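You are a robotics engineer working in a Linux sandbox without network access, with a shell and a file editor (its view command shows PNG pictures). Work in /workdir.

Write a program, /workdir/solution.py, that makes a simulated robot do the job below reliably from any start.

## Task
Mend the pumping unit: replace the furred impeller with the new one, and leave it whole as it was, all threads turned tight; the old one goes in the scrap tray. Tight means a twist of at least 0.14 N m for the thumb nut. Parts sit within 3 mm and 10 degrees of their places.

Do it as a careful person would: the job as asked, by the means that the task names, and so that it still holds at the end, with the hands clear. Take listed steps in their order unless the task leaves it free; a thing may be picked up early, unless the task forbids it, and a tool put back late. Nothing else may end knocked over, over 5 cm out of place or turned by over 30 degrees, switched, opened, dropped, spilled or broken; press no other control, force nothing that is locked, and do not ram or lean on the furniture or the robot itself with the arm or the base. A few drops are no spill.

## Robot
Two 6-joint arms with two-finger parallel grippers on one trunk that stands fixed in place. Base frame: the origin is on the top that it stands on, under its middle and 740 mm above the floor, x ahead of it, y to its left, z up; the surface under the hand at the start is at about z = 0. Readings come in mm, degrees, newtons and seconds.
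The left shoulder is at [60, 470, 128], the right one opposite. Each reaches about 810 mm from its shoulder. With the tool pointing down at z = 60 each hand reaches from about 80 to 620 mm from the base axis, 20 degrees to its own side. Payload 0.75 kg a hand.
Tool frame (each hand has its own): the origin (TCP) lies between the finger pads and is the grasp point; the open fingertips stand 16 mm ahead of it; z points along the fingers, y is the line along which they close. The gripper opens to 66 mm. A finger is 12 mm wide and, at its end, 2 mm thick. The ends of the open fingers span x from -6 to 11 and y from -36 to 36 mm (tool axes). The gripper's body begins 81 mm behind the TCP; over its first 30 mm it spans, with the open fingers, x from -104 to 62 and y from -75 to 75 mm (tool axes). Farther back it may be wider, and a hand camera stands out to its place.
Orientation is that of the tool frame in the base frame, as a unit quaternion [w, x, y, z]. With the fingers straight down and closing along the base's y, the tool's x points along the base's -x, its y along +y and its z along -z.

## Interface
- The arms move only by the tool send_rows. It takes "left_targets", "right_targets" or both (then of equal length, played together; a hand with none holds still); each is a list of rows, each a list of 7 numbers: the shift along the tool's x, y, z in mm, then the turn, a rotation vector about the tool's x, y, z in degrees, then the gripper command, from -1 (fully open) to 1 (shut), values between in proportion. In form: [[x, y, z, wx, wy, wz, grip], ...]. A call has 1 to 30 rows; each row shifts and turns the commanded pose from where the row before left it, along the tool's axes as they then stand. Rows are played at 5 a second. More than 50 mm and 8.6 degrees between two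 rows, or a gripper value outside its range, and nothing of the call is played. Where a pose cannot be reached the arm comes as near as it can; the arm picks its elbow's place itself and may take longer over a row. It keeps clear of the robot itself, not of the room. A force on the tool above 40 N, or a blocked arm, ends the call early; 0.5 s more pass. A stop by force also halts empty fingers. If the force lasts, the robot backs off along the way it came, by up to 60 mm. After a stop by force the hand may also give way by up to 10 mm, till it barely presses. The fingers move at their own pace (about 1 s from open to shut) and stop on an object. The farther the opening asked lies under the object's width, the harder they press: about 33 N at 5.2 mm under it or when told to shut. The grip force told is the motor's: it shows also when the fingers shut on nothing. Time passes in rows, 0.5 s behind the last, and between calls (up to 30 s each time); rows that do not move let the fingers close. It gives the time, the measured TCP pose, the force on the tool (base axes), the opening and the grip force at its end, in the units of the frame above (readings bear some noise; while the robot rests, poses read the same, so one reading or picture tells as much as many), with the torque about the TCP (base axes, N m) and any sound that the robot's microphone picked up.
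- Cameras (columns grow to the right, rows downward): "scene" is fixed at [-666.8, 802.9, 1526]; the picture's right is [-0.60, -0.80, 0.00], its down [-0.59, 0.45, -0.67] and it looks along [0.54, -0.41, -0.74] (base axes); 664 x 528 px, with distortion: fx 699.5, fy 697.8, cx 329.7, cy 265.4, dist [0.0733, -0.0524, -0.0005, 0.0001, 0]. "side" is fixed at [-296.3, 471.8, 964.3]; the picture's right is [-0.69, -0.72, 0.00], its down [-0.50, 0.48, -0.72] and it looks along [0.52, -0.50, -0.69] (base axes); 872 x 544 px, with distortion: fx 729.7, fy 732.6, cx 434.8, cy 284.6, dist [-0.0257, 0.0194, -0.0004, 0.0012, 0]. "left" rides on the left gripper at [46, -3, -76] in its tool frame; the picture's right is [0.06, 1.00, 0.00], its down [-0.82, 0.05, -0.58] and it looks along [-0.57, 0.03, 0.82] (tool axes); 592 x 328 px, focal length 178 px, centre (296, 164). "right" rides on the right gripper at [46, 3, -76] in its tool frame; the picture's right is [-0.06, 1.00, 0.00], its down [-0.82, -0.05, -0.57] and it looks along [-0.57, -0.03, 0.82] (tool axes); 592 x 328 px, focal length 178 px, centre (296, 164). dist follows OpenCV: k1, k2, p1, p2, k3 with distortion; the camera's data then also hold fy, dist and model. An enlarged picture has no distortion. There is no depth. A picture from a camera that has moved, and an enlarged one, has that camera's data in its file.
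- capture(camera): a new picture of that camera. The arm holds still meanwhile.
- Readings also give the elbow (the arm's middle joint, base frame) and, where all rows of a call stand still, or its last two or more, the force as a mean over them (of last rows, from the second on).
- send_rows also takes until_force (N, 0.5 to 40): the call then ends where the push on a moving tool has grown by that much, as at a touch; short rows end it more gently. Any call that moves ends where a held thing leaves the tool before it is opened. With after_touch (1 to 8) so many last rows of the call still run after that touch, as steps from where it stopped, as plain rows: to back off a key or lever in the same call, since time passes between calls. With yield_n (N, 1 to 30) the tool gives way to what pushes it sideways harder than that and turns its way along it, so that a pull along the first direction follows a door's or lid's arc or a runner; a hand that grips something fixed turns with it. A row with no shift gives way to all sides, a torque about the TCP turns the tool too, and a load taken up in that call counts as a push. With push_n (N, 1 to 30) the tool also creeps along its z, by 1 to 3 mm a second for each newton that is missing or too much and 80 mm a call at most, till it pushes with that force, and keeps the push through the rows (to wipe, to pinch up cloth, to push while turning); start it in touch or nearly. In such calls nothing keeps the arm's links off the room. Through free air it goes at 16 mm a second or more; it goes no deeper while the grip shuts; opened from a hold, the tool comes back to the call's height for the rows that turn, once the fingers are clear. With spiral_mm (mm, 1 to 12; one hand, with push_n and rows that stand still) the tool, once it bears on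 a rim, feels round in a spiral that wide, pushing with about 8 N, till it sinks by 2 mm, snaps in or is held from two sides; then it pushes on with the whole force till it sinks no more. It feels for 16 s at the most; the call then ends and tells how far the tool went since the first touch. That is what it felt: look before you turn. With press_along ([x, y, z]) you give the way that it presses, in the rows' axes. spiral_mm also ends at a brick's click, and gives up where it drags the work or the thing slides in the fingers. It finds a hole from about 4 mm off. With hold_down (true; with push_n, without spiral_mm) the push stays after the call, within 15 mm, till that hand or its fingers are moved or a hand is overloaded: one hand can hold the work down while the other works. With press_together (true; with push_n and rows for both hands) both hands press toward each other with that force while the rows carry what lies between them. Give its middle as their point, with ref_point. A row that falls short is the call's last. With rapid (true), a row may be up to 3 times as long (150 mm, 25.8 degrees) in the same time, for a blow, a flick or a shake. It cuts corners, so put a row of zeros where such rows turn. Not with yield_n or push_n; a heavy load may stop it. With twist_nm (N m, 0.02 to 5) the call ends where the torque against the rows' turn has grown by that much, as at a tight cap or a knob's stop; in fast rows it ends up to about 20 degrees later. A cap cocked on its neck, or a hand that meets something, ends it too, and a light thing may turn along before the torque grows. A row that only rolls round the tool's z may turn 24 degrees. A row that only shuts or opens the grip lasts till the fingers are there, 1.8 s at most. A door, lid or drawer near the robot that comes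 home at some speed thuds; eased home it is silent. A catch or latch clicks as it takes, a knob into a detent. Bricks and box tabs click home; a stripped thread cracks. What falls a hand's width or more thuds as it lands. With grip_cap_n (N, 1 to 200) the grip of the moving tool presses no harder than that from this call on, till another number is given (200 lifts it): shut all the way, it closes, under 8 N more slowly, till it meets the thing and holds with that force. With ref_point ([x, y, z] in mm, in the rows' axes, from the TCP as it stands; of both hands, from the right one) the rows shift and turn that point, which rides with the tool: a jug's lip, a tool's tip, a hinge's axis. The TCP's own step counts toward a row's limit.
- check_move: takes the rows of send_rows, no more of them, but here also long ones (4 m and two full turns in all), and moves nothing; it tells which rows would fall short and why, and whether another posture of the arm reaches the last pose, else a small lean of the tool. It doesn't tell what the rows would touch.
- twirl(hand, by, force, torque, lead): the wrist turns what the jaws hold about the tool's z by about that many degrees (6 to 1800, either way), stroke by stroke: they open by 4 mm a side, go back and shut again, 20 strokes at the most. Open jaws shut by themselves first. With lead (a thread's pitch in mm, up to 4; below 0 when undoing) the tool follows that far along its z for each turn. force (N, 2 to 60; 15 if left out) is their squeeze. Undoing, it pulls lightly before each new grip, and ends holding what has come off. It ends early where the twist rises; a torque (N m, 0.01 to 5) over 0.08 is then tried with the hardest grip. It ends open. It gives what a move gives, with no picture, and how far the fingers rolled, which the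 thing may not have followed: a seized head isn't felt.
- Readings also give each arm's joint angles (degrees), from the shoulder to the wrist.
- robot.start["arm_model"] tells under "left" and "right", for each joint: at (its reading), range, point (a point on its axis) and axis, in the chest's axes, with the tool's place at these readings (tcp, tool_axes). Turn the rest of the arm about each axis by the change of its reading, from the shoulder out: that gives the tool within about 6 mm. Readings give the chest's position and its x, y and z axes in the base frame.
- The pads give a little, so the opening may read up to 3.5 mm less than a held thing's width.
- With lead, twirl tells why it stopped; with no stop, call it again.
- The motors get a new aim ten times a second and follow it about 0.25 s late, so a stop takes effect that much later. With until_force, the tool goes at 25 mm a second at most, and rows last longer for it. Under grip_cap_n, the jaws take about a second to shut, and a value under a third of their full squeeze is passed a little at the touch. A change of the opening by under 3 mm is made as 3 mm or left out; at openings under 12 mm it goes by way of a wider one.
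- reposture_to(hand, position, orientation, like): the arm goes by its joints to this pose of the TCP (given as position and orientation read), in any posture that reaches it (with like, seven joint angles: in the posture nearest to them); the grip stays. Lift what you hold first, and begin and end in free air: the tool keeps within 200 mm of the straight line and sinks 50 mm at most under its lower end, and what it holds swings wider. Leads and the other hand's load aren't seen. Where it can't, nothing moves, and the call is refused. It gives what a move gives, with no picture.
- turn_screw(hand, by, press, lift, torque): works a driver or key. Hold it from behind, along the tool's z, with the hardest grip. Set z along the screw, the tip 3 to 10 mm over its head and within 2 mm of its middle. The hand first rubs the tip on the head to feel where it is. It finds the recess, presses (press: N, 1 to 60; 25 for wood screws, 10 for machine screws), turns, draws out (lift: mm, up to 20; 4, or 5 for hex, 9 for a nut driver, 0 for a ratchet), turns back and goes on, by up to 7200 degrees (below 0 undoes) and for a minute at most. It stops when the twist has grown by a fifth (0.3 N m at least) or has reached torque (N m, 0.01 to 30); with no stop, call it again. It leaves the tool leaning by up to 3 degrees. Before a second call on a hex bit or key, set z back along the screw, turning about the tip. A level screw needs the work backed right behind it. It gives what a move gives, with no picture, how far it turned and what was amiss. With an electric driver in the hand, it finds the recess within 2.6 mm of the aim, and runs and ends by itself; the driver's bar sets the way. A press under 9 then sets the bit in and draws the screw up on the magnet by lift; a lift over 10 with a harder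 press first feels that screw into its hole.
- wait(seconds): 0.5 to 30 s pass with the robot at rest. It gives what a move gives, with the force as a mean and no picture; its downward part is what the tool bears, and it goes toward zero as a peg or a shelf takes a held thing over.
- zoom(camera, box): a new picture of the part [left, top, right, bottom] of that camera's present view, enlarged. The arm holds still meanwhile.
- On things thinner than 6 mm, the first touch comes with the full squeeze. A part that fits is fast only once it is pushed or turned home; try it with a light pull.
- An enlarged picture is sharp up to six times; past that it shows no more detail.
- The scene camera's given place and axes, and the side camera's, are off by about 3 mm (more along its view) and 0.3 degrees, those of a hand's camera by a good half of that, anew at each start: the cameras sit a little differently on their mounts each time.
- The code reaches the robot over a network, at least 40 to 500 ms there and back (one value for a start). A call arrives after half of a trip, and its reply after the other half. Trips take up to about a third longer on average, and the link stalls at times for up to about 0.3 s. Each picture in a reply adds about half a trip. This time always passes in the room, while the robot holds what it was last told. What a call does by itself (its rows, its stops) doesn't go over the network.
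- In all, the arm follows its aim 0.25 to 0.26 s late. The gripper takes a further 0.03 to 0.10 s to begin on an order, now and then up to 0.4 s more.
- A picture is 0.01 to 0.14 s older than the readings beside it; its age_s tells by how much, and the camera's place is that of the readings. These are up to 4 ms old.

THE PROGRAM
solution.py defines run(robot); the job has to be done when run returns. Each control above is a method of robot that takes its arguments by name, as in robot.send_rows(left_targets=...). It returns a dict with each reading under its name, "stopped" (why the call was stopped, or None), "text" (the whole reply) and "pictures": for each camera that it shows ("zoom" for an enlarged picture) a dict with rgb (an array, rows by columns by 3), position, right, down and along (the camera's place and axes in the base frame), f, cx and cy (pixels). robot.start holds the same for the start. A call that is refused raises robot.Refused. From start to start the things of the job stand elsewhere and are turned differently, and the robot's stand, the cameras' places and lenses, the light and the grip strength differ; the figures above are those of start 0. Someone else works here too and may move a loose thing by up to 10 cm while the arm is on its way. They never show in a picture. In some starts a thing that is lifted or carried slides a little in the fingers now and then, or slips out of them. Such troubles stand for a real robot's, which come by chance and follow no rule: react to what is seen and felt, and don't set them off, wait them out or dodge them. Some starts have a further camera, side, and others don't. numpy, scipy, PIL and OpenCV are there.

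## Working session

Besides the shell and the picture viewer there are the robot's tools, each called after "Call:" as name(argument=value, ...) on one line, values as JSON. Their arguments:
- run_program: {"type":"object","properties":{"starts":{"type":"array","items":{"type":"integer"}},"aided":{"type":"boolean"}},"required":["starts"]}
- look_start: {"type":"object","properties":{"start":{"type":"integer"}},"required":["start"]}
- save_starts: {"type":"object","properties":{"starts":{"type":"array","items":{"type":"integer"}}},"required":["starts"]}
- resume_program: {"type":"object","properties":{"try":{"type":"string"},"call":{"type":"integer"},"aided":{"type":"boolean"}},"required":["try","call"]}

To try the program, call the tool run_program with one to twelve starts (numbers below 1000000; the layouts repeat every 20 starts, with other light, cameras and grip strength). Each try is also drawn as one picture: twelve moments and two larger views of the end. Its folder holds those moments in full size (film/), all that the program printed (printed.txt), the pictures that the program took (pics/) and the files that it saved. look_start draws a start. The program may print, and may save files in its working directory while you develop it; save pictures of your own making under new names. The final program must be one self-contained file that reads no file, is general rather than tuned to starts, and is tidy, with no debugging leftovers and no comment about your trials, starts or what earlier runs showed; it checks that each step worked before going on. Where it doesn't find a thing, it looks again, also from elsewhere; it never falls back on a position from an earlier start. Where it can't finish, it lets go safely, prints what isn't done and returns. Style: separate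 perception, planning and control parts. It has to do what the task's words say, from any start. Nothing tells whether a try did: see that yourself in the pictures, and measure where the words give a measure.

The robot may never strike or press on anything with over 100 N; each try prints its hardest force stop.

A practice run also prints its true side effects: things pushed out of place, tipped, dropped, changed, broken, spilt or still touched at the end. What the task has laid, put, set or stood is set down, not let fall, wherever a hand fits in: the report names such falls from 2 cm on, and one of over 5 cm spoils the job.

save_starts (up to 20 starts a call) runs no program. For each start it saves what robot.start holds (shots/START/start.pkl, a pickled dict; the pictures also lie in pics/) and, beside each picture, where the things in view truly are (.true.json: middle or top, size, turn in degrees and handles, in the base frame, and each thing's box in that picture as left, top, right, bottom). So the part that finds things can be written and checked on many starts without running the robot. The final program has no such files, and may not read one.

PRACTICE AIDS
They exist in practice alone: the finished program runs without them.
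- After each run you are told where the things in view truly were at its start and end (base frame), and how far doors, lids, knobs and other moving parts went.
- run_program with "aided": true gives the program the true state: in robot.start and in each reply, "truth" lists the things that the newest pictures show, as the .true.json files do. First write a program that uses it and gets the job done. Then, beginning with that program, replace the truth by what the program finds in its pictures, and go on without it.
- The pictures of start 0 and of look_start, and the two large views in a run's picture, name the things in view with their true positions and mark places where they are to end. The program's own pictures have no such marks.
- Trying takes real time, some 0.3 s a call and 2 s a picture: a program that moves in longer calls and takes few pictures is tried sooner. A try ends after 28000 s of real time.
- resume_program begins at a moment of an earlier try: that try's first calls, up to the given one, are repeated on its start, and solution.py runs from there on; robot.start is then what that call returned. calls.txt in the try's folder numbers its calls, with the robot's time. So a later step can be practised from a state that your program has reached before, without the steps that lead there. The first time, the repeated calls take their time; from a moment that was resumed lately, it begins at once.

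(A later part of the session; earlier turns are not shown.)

```bash
cd /workdir; cat src/d_finding.py
```

```text
# ----------------------------------------------------------------------------
# Perception: finding and measuring things
# ----------------------------------------------------------------------------

TABLE_XS, TABLE_YS = (0.0, 560.0), (-520.0, 520.0)


def table_places(step):
    return level_grid(np.arange(*TABLE_XS, step), np.arange(*TABLE_YS, step))


def merits(views, edges, poses, reach, least):
    """How well the views together show these edges in each pose; 0 unless one of them scores `least`."""
    scores = np.array([pose_scores(view, edges, poses, reach) for view in views])
    return np.where(scores.max(0) > least, (np.maximum(scores, 0) ** 2).sum(0), 0)


def poses_at(places, pose):
    poses = np.tile(pose, (places.size // 3, 1, 1))
    poses[:, :3, 3] += places.reshape(-1, 3)
    return poses


def likely_places(views, thing, places, count=1):
    """Those of the places at which the views best show a round patch like the thing."""
    places = places.reshape(-1, 3)
    outline = circle(thing.radius, thing.rim, thing.colour, 16)
    merit = merits(views, outline, poses_at(places, np.eye(4)), thing.blur, 0.35)
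    found = []
    while len(found) < count and merit.max() > 0:
        found.append(places[merit.argmax()])
        merit[level_distance(places, found[-1]) < thing.radius] = 0
    return found


def find_leaflet(views):
    """The pose of the face of the leaflet, which leans on its stand and faces the robot; or None."""
    face, places = turned(LEAFLET_FACE, UP * -90), table_places(16)
    for turns, reach, least in ((steps_within(40, 8), 20, 0.2), (steps_within(8, 2), 8, 0.35)):
        poses = np.vstack([poses_at(places, turned(face, UP * turn)) for turn in turns])
        merit = merits(views, leaflet_edges(), poses, reach, least)
        face, places = poses[merit.argmax()], level_grid(steps_within(24, 4), steps_within(24, 4))
    return face if merit.max() > 0 else None


def measure_mount(view, opening):
    """The camera's true pose in the tool frame, from the fingers in a view posed in that frame."""
    fit = best_fit(fit_model(view, partial(finger_edges, opening), make_pose(shift), [3, 3, 3, 0.01, 0.01, 0.01], [5, 3, 1.5, 1])
                   for shift in itertools.product((-3, 0, 3), repeat=3))
    return inverse(fit.pose) @ view.pose if fit.good else view.pose


def measure_pump(view, guess, turn=6.0):
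    """The whole pump, in a picture whose camera may be some degrees off."""
    plate = 188.0
    top = measure(view, partial(raised, strainer_edges, 134), guess, [12, 12, 6, 0.5, 0.5, 0.1], 5, plate).pose
    turns = itertools.product(steps_within(8, 1.6), steps_within(8, 1.6), steps_within(turn, min(6, turn / 2)))
    starts = best_poses(view, whole_pump_edges, top, [(0, 0, 0, *turn) for turn in turns], 7, plate, 3)
    return best_fit(fit_model(view, whole_pump_edges, start, [8, 8, 6, 4, 4, 4], [7, 4, 2, 1], plate) for start in starts)


def find_pump(view):
    """The whole pump's pose in any picture that shows it well, or None."""
    strainer = make_things()[0]
    for place in likely_places([view], strainer, table_places(10) + UP * strainer.seat, count=2):
        fit = measure_pump(view, upright(place - UP * strainer.seat), turn=90)
        if fit.share > 0.7 and fit.count > 70:
            return fit.pose
    return None


def stood_up(pump, eye):
    """The pump upright on the table, with its top on the same line of sight."""
    ray = transform(pump, UP * PUMP_TOP) - eye
    top = eye + ray * (PUMP_TOP - eye[2]) / ray[2]
    return upright(top - UP * PUMP_TOP, yaw_of(pump))


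def measure_part(view, part, guess, shift, tilt):
    """A part near the guess. Only a square hole shows how it is turned."""
    slack = [*shift, *tilt, 0.01]
    return measure(view, part.model, guess, slack, 2.0, part.height / 2)


def measure_key(view, part, fit):
    """The fit of an impeller again, with its turn."""
    def model(eye):
        return part.model(eye) + key_edges(eye)

    turns = [nudged(fit.pose, [0, 0, 0, 0, 0, turn]) for turn in steps_within(45, 2.5)]
    scores = [pose_scores(view, edges_in(view, key_edges, pose), [pose], 1.0)[0] for pose in turns]
    keyed = fit_model(view, model, turns[np.argmax(scores)], [1, 1, 1, 1, 1, 3], [1.2, 0.8, 0.6], part.height / 2)
    contrast = match_edges(view, keyed.pose, edges_in(view, key_edges, keyed.pose), 0.6)[2]
    return keyed if np.sum(contrast > 0.03) > 0.45 * np.isfinite(contrast).sum() else Fit(fit.pose)


def shows_fur(view, pose):
    """Whether the impeller in this pose is the brown one."""
    rings = np.array([circle(radius, 3, WARM, 24).points for radius in (16, 19, 22)])
    return np.nanmedian(view.shades(transform(pose, rings)) @ WARM) > 0.33


def measure_tray(view, tray, guess):
    changes = itertools.product(steps_within(24, 8), steps_within(24, 8), [0], [0], [0], steps_within(90, 10))
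    starts = best_poses(view, tray.model, guess, changes, 10, count=3)
    return best_fit(fit_model(view, tray.model, start, [10, 10, 2, 0.3, 0.3, 8], [10, 6, 4, 2]) for start in starts)


def measure_on_table(view, thing, guess):
    """A thing that should stand on the table within a centimetre or so of the guess."""
    if isinstance(thing, Tray):
        return measure_tray(view, thing, guess)
    fit = measure_part(view, thing, guess, [5, 5, 1.5], [0.5, 0.5])
    if not (thing.keyed and fit.good):
        return fit
    return measure_key(view, thing, fit) if shows_fur(view, fit.pose) == thing.furred else Fit(guess)


def measure_on_pump(view, part, seat):
    """A part that is in line with the shaft, at home or above it."""
    guesses = [shifted(seat, UP * rise) for rise in np.arange(0, part.entry - part.seat + 4, 3)]
    fit = best_fit(fit_model(view, part.model, guess, [0.3, 0.3, 3, 1, 1, 0.01], [2, 1.2, 0.7], part.height / 2) for guess in guesses)
    return measure_key(view, part, fit) if part.keyed and fit.good else fit


def measure_held(view, part, guess, tool):
    """A part between the fingers, where it may have slid or swung in their plane."""
    turn = upright((0, 0, 0), yaw_of(tool) - yaw_of(guess))
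    fit = measure_part(view, part, guess @ turn, [2, 0.7, 1.5], [0.7, part.radius / 12])
    fit.pose = fit.pose @ inverse(turn)
    return measure_key(view, part, fit) if part.keyed and fit.good else fit


def measure_body(view, part, guess, reach):
    """A part that may lie any way, off the guess by about `reach` mm: first its outline, then all of it."""
    def fit(model, start, turn, reaches):
        return fit_model(view, model, start, [2 * reach] * 3 + [turn, turn, 0.01], reaches, part.height / 2)

    starts = [fit(part.body_outline, guess, turn, np.geomspace(reach, 1.5, 3)).pose for turn in (0.2, 15)]
    return best_fit(fit(part.body_edges, start, 10, [2.5, 1.5, 0.8]) for start in starts)


def measure_fallen(view, part, middle):
    """A part that lies any way with its middle near this point; the ways in which it can rest are likelier."""
    def merit(fit):
        return fit.strength * fit.share * (1 if np.abs(tilt_of(fit.pose) - np.array(part.rests)).min() < 12 else 0.85)

    nearby = middle - UP * part.rim + level_grid(steps_within(16, 2), steps_within(16, 2))
    middle = next((place + UP * part.rim for place in likely_places([view], part, nearby)), middle)
    turns = [rotation(tilt * heading(way)) for tilt in range(0, 181, 30)
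             for way in np.linspace(0, 360, 1 + int(11 * np.sin(np.radians(tilt))), endpoint=False)]
    fits = []
    for reach in (part.radius / 2.5, part.radius / 5):
        fits += [measure_body(view, part, make_pose(middle - turn @ UP * part.height / 2, turn), reach) for turn in turns]
        middle = part.middle(max(fits, key=merit).pose)
    fit = max(fits, key=merit)
    if part.streaked and not is_right_way_round(view, part, fit.pose):
        fit.pose = nudged(fit.pose, [0, 0, 0, 180, 0, 0], part.height / 2)
    return fit


def is_right_way_round(view, nut, pose):
    """Whether the nut's top is where the pose has it. Only its top shows streaks, and only if it is seen well."""
    sight = angle_between(view.eye - nut.middle(pose), pose[:3, 2])
    if abs(sight - 90) < 20:
        return pose[:3, 2] @ nut.pose[:3, 2] > 0
    rings = np.array([circle(radius, nut.height * (sight < 90), LIGHT, 120).points for radius in (6.5, 7.5, 8.5)])
    light = view.shades(transform(pose, rings)).mean(0) @ LIGHT
    streaks = np.linalg.norm(np.fft.rfft(np.nan_to_num(light - np.nanmean(light)))[16:23]) / 60
    return (streaks > 0.04) == (sight < 90)


def bare_table(views, places):
    """Which of a 2-D array of places some view shows as bare table."""
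    bare = np.zeros(places.shape[:2], bool)
    for view in views:
        shades = view.shades(places)
        grey = (np.abs(shades[..., 1]) < 0.13) & (np.abs(shades[..., 2]) < 0.06)
        if grey.sum() > 200:
            light = shades[..., 0] - np.median(shades[..., 0][grey])
            bare |= ndimage.binary_opening(grey & (light > -0.45) & (light < 0.25), np.ones((3, 3)))
    return bare


def calibrated(kinematics, sightings, pump):
    """The arm's model, corrected so that the pump lies where the hand's camera saw it.

    A sighting is the joints' readings and the pump's pose in the tool frame.
    """
    lift = make_pose(UP * PUMP_TOP)
    usual = np.array([15, 15, 5, 2, 0.7, 0.7, 2, 2, 3])

    def misses(errors):
        arm = kinematics.corrected(errors[:3], errors[3:])
        rows = [errors / usual]
        for joints, seen in sightings:
            doubt = np.linalg.norm((seen @ lift)[:3, 3]) / 200 + 0.3
            rows.append(difference(arm.forward(joints) @ seen @ lift, pump @ lift) / np.repeat([doubt, 0.2], 3))
        return np.concatenate(rows)

    errors = least_squares(misses, np.zeros(9), x_scale=usual).x
    return kinematics.corrected(errors[:3], errors[3:])
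```

```bash
cd /workdir; cat src/e_planning.py src/f_control.py
```

```text
# ----------------------------------------------------------------------------
# Planning: room on the table, and ways to hold the hand
# ----------------------------------------------------------------------------

PUMP_SLABS = [(65, 95, 0, 20), (42, 72, 0, 56), (0, 0, 51, 134), (0, 62, 9, 150), (0, 0, 46, 203)]
PUMP_DRUMS = [(0, 36, 0, 142), (32, 36.5, 0, RIM_HEIGHT), (0, 3, 0, 175)]  # what the last slab really holds
BOARD_HEIGHT = 17.7
MAST_SLABS = [(0, 0, 62, 70), (0, 0, 35, 600)]
UNKNOWN_HEIGHT = 270.0
LOOKOUT_HEIGHT = 305.0
PINCH_GAP, PINCH_APPROACH = 10.0, 40.0


def slab_distance(points, pose, slab):
    half_x, half_y, rounding, height = slab
    local = transform(inverse(pose), points)
    level = np.linalg.norm(np.maximum(np.abs(local[..., :2]) - [half_x, half_y], 0), axis=-1) - rounding
    return np.hypot(np.maximum(level, 0), np.maximum(local[..., 2] - height, 0))


def drum_distance(points, pose, drum):
    bore, radius, bottom, top = drum
    local = transform(inverse(pose), points)
    level, height = np.linalg.norm(local[..., :2], axis=-1), local[..., 2]
    return np.hypot(np.clip(level, bore, radius) - level, np.clip(height, bottom, top) - height)


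def slab_corners(pose, slab):
    half_x, half_y, rounding, height = slab
    rings = [circle(rounding, z, LIGHT, 12, (x, y)).points
             for x in (-half_x, half_x) for y in (-half_y, half_y) for z in (0, height)]
    return transform(pose, np.vstack(rings))


def arm_spheres(kinematics, joints, opening=None):
    """Middles and radii of balls that fill the hand and the forearm, and the fingers if their opening is given."""
    balls = [(50, 0, -78, 14), (-55, 0, -112, 25), (-80, 0, -105, 27), (0, 0, -140, 35), (0, 0, -190, 40)]
    for side in (1, -1):
        balls += [(0, side * y, -92, 22) for y in (18, 55)]
        if opening:
            balls += [(3, side * (opening / 2 + out), z, radius) for out, z, radius in ((4, 10, 8), (10, -20, 18), (12, -55, 22))]
    balls = np.array(balls, float)
    tool, points, _ = kinematics.chain(joints)
    forearm = points[4] + np.outer([0.2, 0.4, 0.6], points[2] - points[4])
    return np.vstack([transform(tool, balls[:, :3]), forearm]), np.r_[balls[:, 3], 45, 45, 45]


def lookout(kinematics, target, stand_off=0.0, height=LOOKOUT_HEIGHT, farthest=500.0, aside=0.0):
    """A pose of the hand short of the target and aside of it, as seen from the shoulder."""
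    yaw = kinematics.outward_yaw(target)
    distance = np.clip(level_distance(target, kinematics.shoulder) - stand_off, 200, farthest)
    swing = -np.copysign(np.degrees(aside / distance), yaw)
    place = kinematics.shoulder * [1, 1, 0] + heading(yaw + swing) * distance + UP * height
    return kinematics.within_reach(pointing_down(place, yaw + swing / 2), spare=18)


class Table:
    """What stands on the table: pump, mast, leaflet, the loose things, and whatever else isn't bare."""

    STEP = 5.0

    def __init__(self, pump, things):
        self.pump, self.things, self.leaflet = pump, things, None
        self.places = table_places(self.STEP)
        self.bare = np.zeros(self.places.shape[:2], bool)
        self.room = np.zeros(self.places.shape[:2])

    def fixtures(self):
        leaflet = [] if self.leaflet is None else [(self.leaflet, LEAFLET_SLAB)]
        return [(self.pump, slab) for slab in PUMP_SLABS] + [(np.eye(4), slab) for slab in MAST_SLABS] + leaflet

    def solids(self, but=()):
        loose = [thing for thing in self.things if thing not in but and thing.lies_about]
        return self.fixtures() + [(thing.pose, slab) for thing in loose for slab in thing.slabs()]

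    def masked(self, view, above=0.0):
        """The view, with what the fixtures hide marked as hidden; the pump only if it is higher than `above`."""
        view = copy.copy(view)
        view.blocked = view.blocked.copy()
        for pose, (half_x, half_y, rounding, height) in self.fixtures():
            if pose is not self.pump or height > above:
                view.block(slab_corners(pose, (half_x, half_y, rounding, min(height, view.eye[2] - 60))))
        return view

    def learn(self, views):
        self.bare |= bare_table([self.masked(view) for view in views], self.places)
        known = self.clearance(self.places) < 30
        self.room = ndimage.distance_transform_edt(np.pad(self.bare | known, 1))[1:-1, 1:-1] * self.STEP

    def clearance(self, points, but=()):
        return np.min([slab_distance(points, *solid) for solid in self.solids(but)], axis=0)

    def unknown_clearance(self, points):
        cells = np.moveaxis(points[..., :2] - self.places[0, 0, :2], -1, 0) / self.STEP
        level = ndimage.map_coordinates(self.room, cells, order=1, mode="nearest")
        return np.hypot(level, np.maximum(points[..., 2] - UNKNOWN_HEIGHT, 0))

    def open_places(self, thing):
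        """Where a thing may stand."""
        places = table_places(max(4.0, 0.7 * thing.blur)).reshape(-1, 3)
        return places[self.clearance(places, but=self.things) > 0.7 * thing.radius]

    def hand_merit(self, kinematics, tool, opening, but):
        """Room round the arm counts for a pose of the tool, and roll and lean against it."""
        joints = kinematics.reaching(tool)
        if joints is None or kinematics.spare_reach(shifted(tool, UP * 50)) < 12:
            return -np.inf
        middles, radii = arm_spheres(kinematics, joints, opening)
        room = np.min(self.clearance(middles, but) - radii)
        doubtful = np.min(self.unknown_clearance(middles) - radii)
        merit = min(room, 25) + 0.3 * min(doubtful, 25) - 0.04 * abs(joints[5]) - 0.4 * lean_of(tool)
        return merit if room > 6 else -np.inf

    def best_hand(self, kinematics, tools, opening, but, drawbacks=0.0):
        merit = np.array([self.hand_merit(kinematics, tool, opening, but) for tool in tools]) - drawbacks
        return tools[merit.argmax()] if np.isfinite(merit.max()) else None

    def best_grasp(self, kinematics, part, leans=(0,), pose=None):
        """A grasp of the part, or None; on an impeller the fingers had better go between the vanes."""
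        pose = part.pose if pose is None else pose
        ways = np.array(list(itertools.product(range(0, 360, 15), leans)))
        tools = [part.grasp(yaw_of(pose) + yaw, lean, pose) for yaw, lean in ways]
        drawbacks = 0.15 * part.keyed * np.abs(wrap(ways[:, 0] - 45, 90))
        return self.best_hand(kinematics, tools, part.gape, [part], drawbacks)

    def best_release(self, kinematics, part, hold, place, container=None):
        """The pose in which to leave the held part at this place."""
        tools = [upright(place, yaw) @ inverse(hold) for yaw in range(0, 360, 15)]
        tool = self.best_hand(kinematics, tools, part.gape, [part, container])
        return None if tool is None else tool @ hold

    def free_spots(self, part, arms):
        """Bare places where each of these arms can grip the part, the handiest first."""
        places = self.places[::3, ::3].reshape(-1, 3)
        room = np.minimum(self.clearance(places, [part]), self.unknown_clearance(places)) - part.radius
        reach = np.array([level_distance(places, arm.shoulder) for arm in arms])
        cost = (level_distance(places, self.pump[:3, 3]) + 0.8 * reach.max(0) + 3 * np.maximum(0, 260 - reach.min(0))
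                + 8 * np.maximum(0, max(30, 75 - part.radius) - room))
        cost[(room < 15) | (reach.max(0) > 580)] = np.inf
        while np.isfinite(cost.min()):
            place = places[cost.argmin()]
            cost[level_distance(places, place) < 25] = np.inf
            if all(self.best_grasp(arm, part, pose=upright(place)) is not None for arm in arms):
                yield place

    # Parts that have fallen

    def support(self, places):
        """The height at which something lies that falls on these places."""
        on_board = slab_distance(places * [1, 1, 0], self.pump, PUMP_SLABS[0]) == 0
        return np.where(level_distance(places, self.pump[:3, 3]) < 40, 152.0, BOARD_HEIGHT * on_board)

    def likely_falls(self, views, part, near=None):
        """The middles of patches like the part on the pump, and on its board and the table."""
        places = table_places(max(4.0, 0.7 * part.blur)).reshape(-1, 3)
        places = places if near is None else places[level_distance(places, near) < 220]
        places[:, 2] = self.support(places)
        found = []
        for above, keep, count in ((np.inf, places[:, 2] > 100, 2), (100, places[:, 2] < 100, 3)):
            if keep.any():
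                found += likely_places([self.masked(view, above) for view in views], part, places[keep], count)
        return [place + UP * part.rim for place in found]

    def rested(self, part, pose):
        """The pose, raised or lowered onto the table or the board if it is about there."""
        gap = part.lowest(pose) - self.support(part.middle(pose))
        return shifted(pose, -UP * gap) if abs(gap) < 9 and part.lowest(pose) < 100 else pose

    def finger_room(self, tools, opening, part):
        """For each pose of the tool, the room round fingers that reach for a fallen part."""
        points = finger_points(opening) @ tools[:, :3, :3].transpose(0, 2, 1) + tools[:, None, :3, 3]
        parts = [thing for thing in self.things if isinstance(thing, Part) and thing.pose is not None]
        trays = [thing for thing in self.things if isinstance(thing, Tray) and thing.holds(part)]
        slabs = [solid for solid in self.solids(but=parts + trays) if solid[1] is not PUMP_SLABS[-1]]
        drums = [(self.pump, drum) for drum in PUMP_DRUMS] + [(other.pose, drum) for other in parts for drum in other.solids()]
        rooms = [slab_distance(points, *slab) for slab in slabs] + [drum_distance(points, *drum) for drum in drums]
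        return np.min([points[..., 2], *rooms], axis=(0, 2))

    def leaning_merit(self, kinematics, tool, part):
        """Like `hand_merit`, for a hand that may lean far over, and without its fingers."""
        joints = kinematics.reaching(tool)
        if joints is None or kinematics.spare_reach(shifted(tool, UP * 50)) < 12 or joints[4] < 25 or abs(joints[3]) > 85:
            return -np.inf
        middles, radii = arm_spheres(kinematics, joints)
        room = np.min(self.clearance(middles, [part]) - radii)
        over_table = np.min(middles[:, 2] - radii)
        return min(room, 25) - 0.04 * abs(joints[5]) - 0.1 * abs(joints[3]) if min(room, over_table) > 9 else -np.inf

    def best_pinch(self, kinematics, part):
        """The tool's pose and the width to grip a fallen part, if it can be so that the hand can right it; or None."""
        grips, depths, widths = map(np.array, zip(*part.pinches()))
        tools = part.pose @ grips
        leans, slants = np.degrees(np.arccos(np.clip([-tools[:, 2, 2], -grips[:, 2, 2]], -1, 1)))
        room = np.zeros(len(tools))
        for width in set(widths):
            some = (widths == width) & (leans < 66) & (np.abs(tools[:, 2, 1]) < 0.6)
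            room[some] = self.finger_room(tools[some], width + PINCH_GAP, part)
        righting = 0.6 if part.lowest(part.pose) < 10 else 0.1
        merit = 4 * np.minimum(room, 2.5) + depths - 0.2 * leans - 20 * np.abs(tools[:, 2, 1]) - righting * np.maximum(slants - 55, 0)
        for index in np.argsort(-merit):
            ends = tools[index], nudged(tools[index], [0, 0, -PINCH_APPROACH, 0, 0, 0])
            if room[index] > 0.3 and all(self.leaning_merit(kinematics, tool, part) > -np.inf for tool in ends):
                return tools[index], widths[index]
        return None

    def best_righting(self, kinematics, part, hold, place):
        """The tool's pose that sets the held part on this place as nearly upright as can be; or None."""
        closing = inverse(hold)[:3, 1]
        for tilt in sorted(range(-180, 180, 5), key=abs):
            pose = part.lying(rotation(closing * tilt), np.zeros(3))
            tool = pose @ inverse(hold)
            if lean_of(tool) < (66 if abs(tilt) > 20 else 35) and transform(tool, finger_points(30))[:, 2].min() > 0.5:
                tools = [upright(place, yaw) @ tool for yaw in range(0, 360, 15)]
                merit = [self.leaning_merit(kinematics, tool, part) for tool in tools]
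                if max(merit) > -np.inf:
                    return tools[np.argmax(merit)]
        return None


# ----------------------------------------------------------------------------
# Control: one arm with its gripper and camera
# ----------------------------------------------------------------------------

TRAVEL_CLEARANCE = 215.0


class Trouble(Exception):
    """A step didn't work."""


class Arm:
    """Poses are true ones, as far as `model` is calibrated.

    The joints are soft and have friction, so the arm keeps track of their `aim` and lets it lead.
    """

    USUAL_LEAD = np.array([0.1, 0.8, 0.33, 0.1, 0.11, 0.1])  # degrees by which a moving joint trails
    GIVE = np.array([0, 0.58, 0.32, 0, 0.54, 0])  # degrees for each N m within the friction
    LOADED_GIVE = np.array([1.3, 0.25, 0.22, 0.7, 1.2, 5.0])  # and beyond it
    TORQUE_BIAS = np.array([0, -0.45, -0.15, 0, 0, 0])

    def __init__(self, robot, side):
        start = robot.start
        self.robot, self.side = robot, side
        chest = pose_from_axes(start["chest position"], start["chest axes"])
        self.nominal = self.model = Kinematics(start["arm_model"][side], chest)
        self.grip, self.lead = -1.0, self.USUAL_LEAD
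        self.held = self.hold = None  # a part, and its pose in the tool frame
        self.span = 0.0  # the opening when the fingers last shut
        self.snapped = False  # since the fingers last shut
        self.read(start)
        self.aim = self.joints
        self.estimate_aim()
        picture = start["pictures"][side]
        self.camera = View(picture, inverse(self.nominal.forward(self.joints)) @ camera_pose(picture))
        self.mount = measure_mount(self.camera, self.opening)

    # Senses

    def read(self, reply):
        def reading(name):
            return np.array(reply[f"{self.side}_{name}"], float)

        turn = Rotation.from_quat(np.roll(reading("orientation"), -1)).as_matrix()
        self.joints = self.nominal.solve(make_pose(reading("position"), turn), self.nominal.joints_from(reading("joint angles")))
        self.force = reading("mean force" if f"{self.side}_mean force" in reply else "contact_force")
        self.torque, self.opening = reading("ft_torque"), float(reading("opening"))
        self.snapped |= "snap" in (reply.get("heard") or "")

    @property
    def pose(self):
        return self.model.forward(self.joints)

    @property
    def twist(self):
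        """The torque with which the wrist tightens."""
        return -self.torque @ self.nominal.forward(self.joints)[:3, 2]

    @property
    def held_pose(self):
        return self.pose @ self.hold

    def release(self):
        """Notes where the held part leaves the hand, and returns it."""
        part = self.held
        part.pose, self.held = self.held_pose, None
        return part

    def joint_torques(self):
        slopes = self.nominal.jacobian(self.joints)
        moment = self.torque - np.cross(self.nominal.forward(self.joints)[:3, 2] * self.nominal.hand_length / 1000, self.force)
        return -np.degrees(slopes[:3].T @ self.force) / 1000 - slopes[3:].T @ moment - self.TORQUE_BIAS

    def look(self, around=None, margin=10.0):
        """A view from the hand's camera, enlarged about these points if there are any."""
        self.camera.pose = self.pose @ self.mount
        if around is None:
            picture = self.robot.capture(camera=self.side)["pictures"][self.side]
        else:
            picture = self.robot.zoom(camera=self.side, box=self.camera.box_around(around, margin))["pictures"]["zoom"]
        view = View(picture, self.camera.pose)
        for side in (1, -1):
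            view.block(transform(self.pose, finger_bulk(self.opening, side)), 0.01)
        return view

    # Rows

    def send(self, rows, **options):
        """Plays rows of shifts and turns; tells whether a stop cut them short."""
        for some in np.array_split(np.array(rows, float), (len(rows) + 29) // 30):
            aim = self.nominal.forward(self.aim)
            for row in some:
                aim = nudged(aim, row)
            self.aim = self.nominal.solve(aim, self.aim)
            targets = [[*row, self.grip] for row in some.tolist()]
            reply = self.robot.send_rows(**{f"{self.side}_targets": targets}, **options)
            self.read(reply)
            if reply["stopped"]:
                self.read(self.robot.wait(seconds=0.5))
                self.aim = self.joints
            if self.held and self.opening < self.span / 2:
                part = self.release()
                part.lost = True
                raise Trouble(f"the {part.name} slipped out of the fingers")
            if reply["stopped"]:
                return True
        return False

    def play(self, aims, pause=4):
        rows, last = [], self.aim
        for aim in aims:
            whole = difference(self.nominal.forward(aim), self.nominal.forward(last))
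            count = int(max(np.linalg.norm(whole[:3]) / 42, np.linalg.norm(whole[3:]) / 8)) + 1
            poses = [self.nominal.forward(joints) for joints in np.linspace(last, aim, count + 1)]
            steps = [inverse(start) @ end for start, end in zip(poses, poses[1:])]
            rows += [[*step[:3, 3], *rotation_vector(step)] for step in steps]
            last = aim
        return self.send(rows + [np.zeros(6)] * pause)

    def estimate_aim(self, trust=1.0):
        """In free air the motors' torques tell how far the aim leads."""
        tracked = np.clip(self.aim - self.joints, -self.lead, self.lead)
        felt = self.joints + np.where(self.GIVE > 0, self.GIVE * self.joint_torques(), tracked)
        self.aim = self.aim + trust * (felt - self.aim)

    # Moves in free air

    def path_to(self, goal, step):
        """Joints along a straight line, with the wrist rolling the way that its range allows."""
        start, goal = self.pose, self.model.within_reach(goal)
        shift, axis = goal[:3, 3] - start[:3, 3], np.cross(start[:3, 2], goal[:3, 2])
        tilt = axis / (np.linalg.norm(axis) + 1e-9) * angle_between(start[:3, 2], goal[:3, 2])
        travel = self.model.solve(goal, self.joints) - self.joints
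        turn = abs(travel[5] - travel[0]) + np.linalg.norm(tilt)
        path = [self.joints]
        for share in np.linspace(0, 1, int(max(np.linalg.norm(shift) / step, turn / 7, 1)) + 2)[1:]:
            pose = self.model.within_reach(turned(shifted(start, shift * share), tilt * share))
            path.append(self.model.solve(pose, path[-1]))
        return np.c_[np.array(path)[:, :5], np.linspace(self.joints[5], self.model.solve(goal, path[-1])[5], len(path))]

    def move(self, goal, step=36.0, touching=False):
        """Goes straight to the goal by `step` mm a row."""
        path = self.path_to(goal, step)
        lead, aims = self.aim - self.joints, []
        for before, joints in zip(path, path[1:]):
            lead = np.clip(lead + 4 * (joints - before), -self.lead, self.lead)
            aims.append(joints + lead)
        if self.play(aims):
            raise Trouble("the arm met something on its way")
        if not touching:
            self.estimate_aim()
            trailed = (self.GIVE > 0) & (np.abs(path[-1] - path[len(path) // 2]) > 1)
            lead = np.clip(np.abs(self.aim - self.joints), 0.4 * self.USUAL_LEAD, 2 * self.USUAL_LEAD)
            self.lead = np.where(trailed, 0.4 * self.lead + 0.6 * lead, self.lead)

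    def travel(self, goal):
        """Up, across above everything near the pump, and down."""
        hangs = [pose[2, 3] - self.held.lowest(pose @ self.hold) for pose in (self.pose, goal) if self.held]
        height = TRAVEL_CLEARANCE + max([FINGERTIP, *hangs])
        if level_distance(self.pose[:3, 3], goal[:3, 3]) > 20 or self.pose[2, 3] < PUMP_TOP:
            if self.pose[2, 3] < height - 5:
                self.move(at_height(self.pose, height))
            if goal[2, 3] < height - 5:
                self.move(at_height(goal, height))
        if np.abs(difference(goal, self.pose)).max() > 3:
            self.move(goal)

    def settle(self, goal, tolerance):
        """Closes in on the goal as far as that goes without the shoulder, which has the most friction."""
        weights, used = np.array([1, 1, 0.5, 0.6, 0.6, 0]), [0, 2, 4]
        for _ in range(6):
            slopes = self.model.jacobian(self.joints) * weights[:, None]
            step = np.zeros(6)
            step[used] = np.linalg.lstsq(slopes[:, used], difference(goal, self.pose) * weights, rcond=None)[0]
            if np.linalg.norm(slopes @ step) < tolerance:
                return
            self.play([self.joints + 0.85 * step + np.clip(3 * step, -self.lead, self.lead)], pause=3)
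            self.estimate_aim(0.5)

    def come_down(self, goal, tolerance=1.0):
        if self.pose[2, 3] > goal[2, 3] + 8:
            self.move(shifted(goal, UP), step=6)
        for _ in range(2):
            miss = difference(goal, self.pose)
            if abs(miss[2]) > 2.2 or np.linalg.norm(miss[3:5]) > 1.8:
                self.move(goal, step=2)
        self.settle(goal, tolerance)

    # Moves in touch

    def set_opening(self, opening):
        if self.grip != 1 - 2 * opening / FULL_OPENING:
            self.grip = 1 - 2 * opening / FULL_OPENING
            self.send([np.zeros(6)])

    def shut(self, force=200):
        self.grip, self.snapped = 1.0, False
        self.send([np.zeros(6)], grip_cap_n=force)
        self.send([np.zeros(6)] * 3)
        self.span = self.opening

    def relax(self):
        """Takes the load off the joints."""
        self.play(np.linspace(self.aim, self.joints, 3)[1:], pause=2)

    def roll(self, angle, step=24.0, advance=0.0, **options):
        count = int(abs(angle) / step) + 1
        return self.send([np.array([0, 0, advance, 0, 0, angle]) / count] * count + [np.zeros(6)] * 2, **options)

    def strain(self, goal, limit, rise):
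        """Pulls or pushes along the goal's upright axis, harder by `rise` newtons a step, up to `limit`.

        Tells whether the tool has got to the goal's height, or the held part has snapped home.
        """
        sign, moved = np.sign(goal[2, 3] - self.pose[2, 3]), 0.0
        for _ in range(45):
            if self.snapped or sign * (self.pose[2, 3] - goal[2, 3]) > 0:
                return True
            height, slopes = self.pose[2, 3], self.model.jacobian(self.joints)
            harder = rise * np.degrees(slopes[2]) / 1000 * self.LOADED_GIVE
            along = moved * np.linalg.solve(slopes, [0, 0, 1, 0, 0, 0])
            back_in_line = 0.6 * (self.model.solve(at_height(goal, height), self.joints) - self.joints)
            stopped = self.play([self.aim + sign * (harder + along) + back_in_line])
            moved = np.clip(sign * (self.pose[2, 3] - height), 0, 2)
            if stopped or (-sign * self.force[2] > limit and moved < 0.6):
                break
        return False
```

```bash
cd /workdir; sed -n 1,300p src/g_job.py
```

```text
# ----------------------------------------------------------------------------
# Control: looking about, and handling loose things
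# ----------------------------------------------------------------------------

LEANS = (0, 8, -8, 16, -16, 24, -24)


class Bench:
    """Both arms and what they know of the table. The main arm is the one nearer to the pump."""

    def __init__(self, robot, things):
        self.robot = robot
        self.arms = [Arm(robot, side) for side in ("right", "left")]
        self.things = things
        self.table = self.main = self.helper = None
        self.sightings = {arm: [] for arm in self.arms}
        self.views = []

    @property
    def pump(self):
        return self.table.pump

    def rest(self, arm):
        goal = pointing_down([230, arm.nominal.shoulder[1], 330])
        if np.linalg.norm(difference(goal, arm.pose)[:3]) > 30:
            arm.move(at_height(arm.pose, max(arm.pose[2, 3], LOOKOUT_HEIGHT)))
            arm.move(goal)

    def use(self, arm):
        for other in self.arms:
            if other is not arm:
                self.rest(other)
        return arm

    def arm_for(self, place):
        if level_distance(place, self.main.model.shoulder) < 560:
            return self.main
        return min(self.arms, key=lambda arm: level_distance(place, arm.model.shoulder))

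    def fixed_views(self):
        cameras = [camera for camera in ("scene", "side") if camera in self.robot.start["pictures"]]
        return [View(self.robot.capture(camera=camera)["pictures"][camera]) for camera in cameras]

    # The pump, and the arms' own errors

    def survey(self):
        for arm in self.arms:
            self.rest(arm)
        self.views = self.fixed_views()
        self.table = Table(self.locate_pump(), self.things)
        toward_right = self.pump[:3, 3] - [0, 25, 0]
        self.main, self.helper = sorted(self.arms, key=lambda arm: level_distance(toward_right, arm.model.shoulder))
        self.views += self.calibrate(self.helper) + self.calibrate(self.main)
        self.table.leaflet = find_leaflet(self.views)
        self.table.learn(self.views)

    def locate_pump(self):
        def views():
            yield from self.views
            for x, arm in itertools.product((250, 120, 380), self.arms):
                self.use(arm).move(lookout(arm.model, np.array([x, 0, 0]), 180, 340))
                yield arm.look()

        for view in views():
            pump = find_pump(view)
            if pump is not None:
                return stood_up(pump, view.eye)
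        raise Trouble("the pump is nowhere to be seen")

    def add_sighting(self, arm, seen):
        if abs(wrap(yaw_of(seen) - yaw_of(self.pump))) > 90:
            seen = seen @ upright((0, 0, 0), 180)
        self.sightings[arm].append((arm.joints, inverse(arm.pose) @ seen))
        arm.model = calibrated(arm.nominal, self.sightings[arm], self.pump)

    def calibrate(self, arm):
        """Corrects the arm's model by looks at the whole pump, and returns their views."""
        looks = []
        for stand_off, height, farthest in ((170, 330, 450), (90, 290, 480), (30, 255, 490), (130, 270, 470), (60, 310, 460)):
            self.use(arm).move(lookout(arm.model, self.pump[:3, 3], stand_off, height, farthest))
            view = arm.look()
            looks.append((view, arm.joints))
            seen = find_pump(view)
            if seen is not None:
                self.add_sighting(arm, seen)
            if len(self.sightings[arm]) == 3:
                break
        if not self.sightings[arm]:
            raise Trouble(f"the {arm.side} hand can't see the pump")
        for view, joints in looks:
            view.pose = arm.model.forward(joints) @ arm.mount
        return [view for view, _ in looks]

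    def sight_pump(self, *hiding):
        """Corrects the main arm's model so that it is exact over the shaft. `hiding` is what is in the way."""
        arm, top = self.main, make_pose(UP * PUMP_TOP)
        view = arm.look(np.vstack([slab_corners(self.pump, slab) for slab in (PUMP_SLABS[0], (0, 0, 40, RIM_HEIGHT))]))
        for points in hiding:
            view.block(points, 0.015)
        fit = measure(view, open_pump_edges, self.pump, [2, 2, 2, 0.5, 0.5, 0.5], 2.5, PUMP_TOP)
        if not fit.good:
            raise Trouble("the pump doesn't look as it should")
        arm.model = arm.model.corrected((self.pump @ top - fit.pose @ top)[:3, 3])

    # Loose things

    def find(self, thing, arm=None):
        """Looks where the thing was last seen, then where pictures suggest it is, then all over."""
        def places():
            if thing.pose is not None:
                yield thing.middle(thing.pose) * [1, 1, 0]
                self.views = self.fixed_views()
            if thing.lost:
                yield from (place for place in self.table.likely_falls(self.views, thing) if place[2] < 100)
            else:
                views = [self.table.masked(view) for view in self.views]
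                yield from likely_places(views, thing, self.table.open_places(thing), count=3)
            yield from level_grid([140, 300], [0, -220, 220, -380, 380]).reshape(-1, 3)

        look_for = self.look_for_fallen if thing.lost else self.look_for
        for place in places():
            if look_for(self.use(arm or self.arm_for(place)), thing, place):
                return
        raise Trouble(f"the {thing.name} is nowhere to be seen")

    def look_for(self, arm, thing, place):
        def look(*around):
            view = arm.look(*around)
            if arm.held:
                view.block(arm.held.bulk(arm.held_pose))
            return view

        past_load = dict(stand_off=40, height=LOOKOUT_HEIGHT + 20, aside=170) if arm.held else {}
        arm.travel(lookout(arm.model, place, **past_load))
        view = look()
        places = self.table.open_places(thing)
        places = places[level_distance(places, place) < 200]
        for spot in likely_places([self.table.masked(view)], thing, places, count=3) + [place]:
            guess = upright(spot, 0 if thing.pose is None else yaw_of(thing.pose))
            fit = measure_on_table(look(thing.bulk(guess), thing.radius / 2 + 8), thing, guess)
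            if fit.good:
                thing.pose = upright(fit.pose[:3, 3] * [1, 1, 0], yaw_of(fit.pose))
                self.table.learn([view])
                return True
        return False

    def look_for_fallen(self, arm, part, place):
        arm.travel(lookout(arm.model, place, 30))
        for middle in self.table.likely_falls([arm.look()], part, place):
            fit = self.examine(arm, part, middle)
            if fit.share > 0.65:
                part.pose = self.table.rested(part, fit.pose)
                return True
        return False

    def examine(self, arm, part, middle):
        return measure_fallen(arm.look(part.bulk(upright(middle - UP * part.height / 2)), 20), part, middle)

    def hover(self, arm, part, tool):
        arm.set_opening(part.gape)
        arm.travel(shifted(tool, UP * part.headroom))

    def grip(self, arm, part, tool, force=200, tolerance=1.0):
        arm.come_down(tool, tolerance)
        arm.shut(min(force, part.squeeze))
        if abs(arm.opening - part.width) > 3:
            arm.set_opening(part.gape)
            part.lost = True
            raise Trouble(f"the fingers missed the {part.name}")
        arm.held, arm.hold = part, inverse(arm.pose) @ part.pose
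        arm.hold[1, 3] = 0

    def pick_up(self, arm, part, leans=(0,)):
        """Takes a part from the table, after a last look at it from close by."""
        tool = self.table.best_grasp(arm.model, part, leans)
        if tool is None:
            raise Trouble(f"there is no room to grip the {part.name}")
        self.hover(self.use(arm), part, tool)
        fit = measure_part(arm.look(part.bulk(part.pose)), part, part.pose, [3, 3, part.radius / 18], [0.5, 0.5])
        if not fit.good:
            raise Trouble(f"the {part.name} isn't where it was")
        shift = fit.pose[:3, 3] - part.place
        part.pose = shifted(part.pose, shift)
        self.grip(arm, part, shifted(tool, shift))
        arm.move(shifted(arm.pose, UP * 30), step=8)

    def measure_hold(self, arm):
        """Sees how the part lies in the fingers."""
        fit = measure_held(arm.look(arm.held.bulk(arm.held_pose)), arm.held, arm.held_pose, arm.pose)
        if fit.good:
            arm.hold = inverse(arm.pose) @ fit.pose
        return fit.good

    def let_go(self, arm):
        arm.relax()
        part = arm.release()
        arm.set_opening(part.gape)
        arm.move(shifted(arm.pose, UP * part.headroom), step=8)

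    def set_down(self, arm, pose):
        """Stands the held part in this pose; tells whether it got there."""
        arm.travel(shifted(pose, UP * 35) @ inverse(arm.hold))
        self.measure_hold(arm)
        tool = pose @ inverse(arm.hold)
        arm.move(shifted(tool, UP * 5), step=7)
        arm.move(shifted(tool, UP * -1), step=2, touching=True)
        if arm.pose[2, 3] > tool[2, 3] + 7:
            arm.move(shifted(tool, UP * 35), step=8)
            return False
        self.let_go(arm)
        return True

    def park(self, arm, users):
        """Stands the held part on a bare spot from which each of the users can take it."""
        part = arm.held
        for place in itertools.islice(self.table.free_spots(part, [user.model for user in users]), 12):
            pose = self.table.best_release(arm.model, part, arm.hold, place)
            if pose is not None and self.set_down(arm, pose):
                return
        raise Trouble(f"there is no room to set the {part.name} down")

    def fetch(self, part):
        """Gets a part from the table into the main hand, by way of a better spot if need be."""
        self.find(part)
        if self.table.best_grasp(self.main.model, part) is None:
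            arm = self.pick_up_anyhow(part, [self.main, self.helper])
            self.park(arm, {arm, self.main})
            self.find(part)
        self.pick_up(self.main, part)

    def pick_up_anyhow(self, part, arms):
        """Takes the part with the first of these arms that can, and returns that arm."""
        for arm in arms:
            if self.table.best_grasp(arm.model, part, LEANS) is not None:
                self.pick_up(arm, part, LEANS)
                return arm
        part.lost = True
        raise Trouble(f"the {part.name} is hard to get at")

    # Parts that have fallen

    def recover(self, part):
        """Finds a fallen part, and sees to it that it stands upright where it can be gripped."""
        for _ in range(6):
            self.find(part)
            if tilt_of(part.pose) < 20 and part.lowest(part.pose) < 3:
                standing = upright(part.middle(part.pose) * [1, 1, 0], yaw_of(part.pose))
                if any(self.table.best_grasp(arm.model, part, LEANS, standing) is not None for arm in self.arms):
                    part.pose, part.lost = standing, False
                    return
            self.turn_up(part)
        raise Trouble(f"the {part.name} won't stand up")

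    def turn_up(self, part):
        """Moves a fallen part to a bare spot, and leaves it there as nearly upright as one grip allows."""
        for arm in (self.main, self.helper):
            if self.table.best_pinch(arm.model, part):
                self.pinch(self.use(arm), part)
                return self.lay_down(arm)
        raise Trouble(f"the {part.name} is out of reach")

    def pinch(self, arm, part):
        """Takes a part that lies any way, after looks at it from close by till the plan for that holds."""
        for _ in range(3):
            plan = self.table.best_pinch(arm.model, part)
            if plan is None:
                raise Trouble(f"there is no room to grip the {part.name}")
            (tool, width), planned = plan, part.pose
            arm.set_opening(width + PINCH_GAP)
            arm.travel(nudged(tool, [0, 0, -PINCH_APPROACH, 0, 0, 0]))
            fit = self.examine(arm, part, part.middle(planned))
            if not fit.good:
                raise Trouble(f"the {part.name} isn't where it was")
            part.pose = self.table.rested(part, fit.pose)
            if angle_between(part.pose[:3, 2], planned[:3, 2]) < 8:
                break
        shift = part.middle(fit.pose) - part.middle(planned)
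        arm.move(nudged(shifted(tool, shift), [0, 0, -20, 0, 0, 0]), step=6)
        arm.move(shifted(tool, shift), step=4)
        arm.settle(shifted(tool, shift), 1.0)
        arm.shut(part.squeeze)
        if abs(arm.opening - width) > 4.5:
            arm.set_opening(width + PINCH_GAP)
            arm.move(nudged(arm.pose, [0, 0, -PINCH_APPROACH, 0, 0, 0]), step=8)
            raise Trouble(f"the fingers missed the {part.name}")
        arm.held, arm.hold = part, inverse(tool) @ planned
        arm.move(shifted(arm.pose, UP * 30), step=6)

    def lay_down(self, arm):
        part = arm.held
        for place in itertools.islice(self.table.free_spots(part, [arm.model]), 12):
            tool = self.table.best_righting(arm.model, part, arm.hold, place)
            if tool is not None:
                arm.travel(shifted(tool, UP * 35))
                arm.move(shifted(tool, UP * 5), step=7)
                arm.move(shifted(tool, UP * -1), step=2, touching=True)
                arm.release()
                arm.set_opening(min(arm.span + 16, FULL_OPENING))
```

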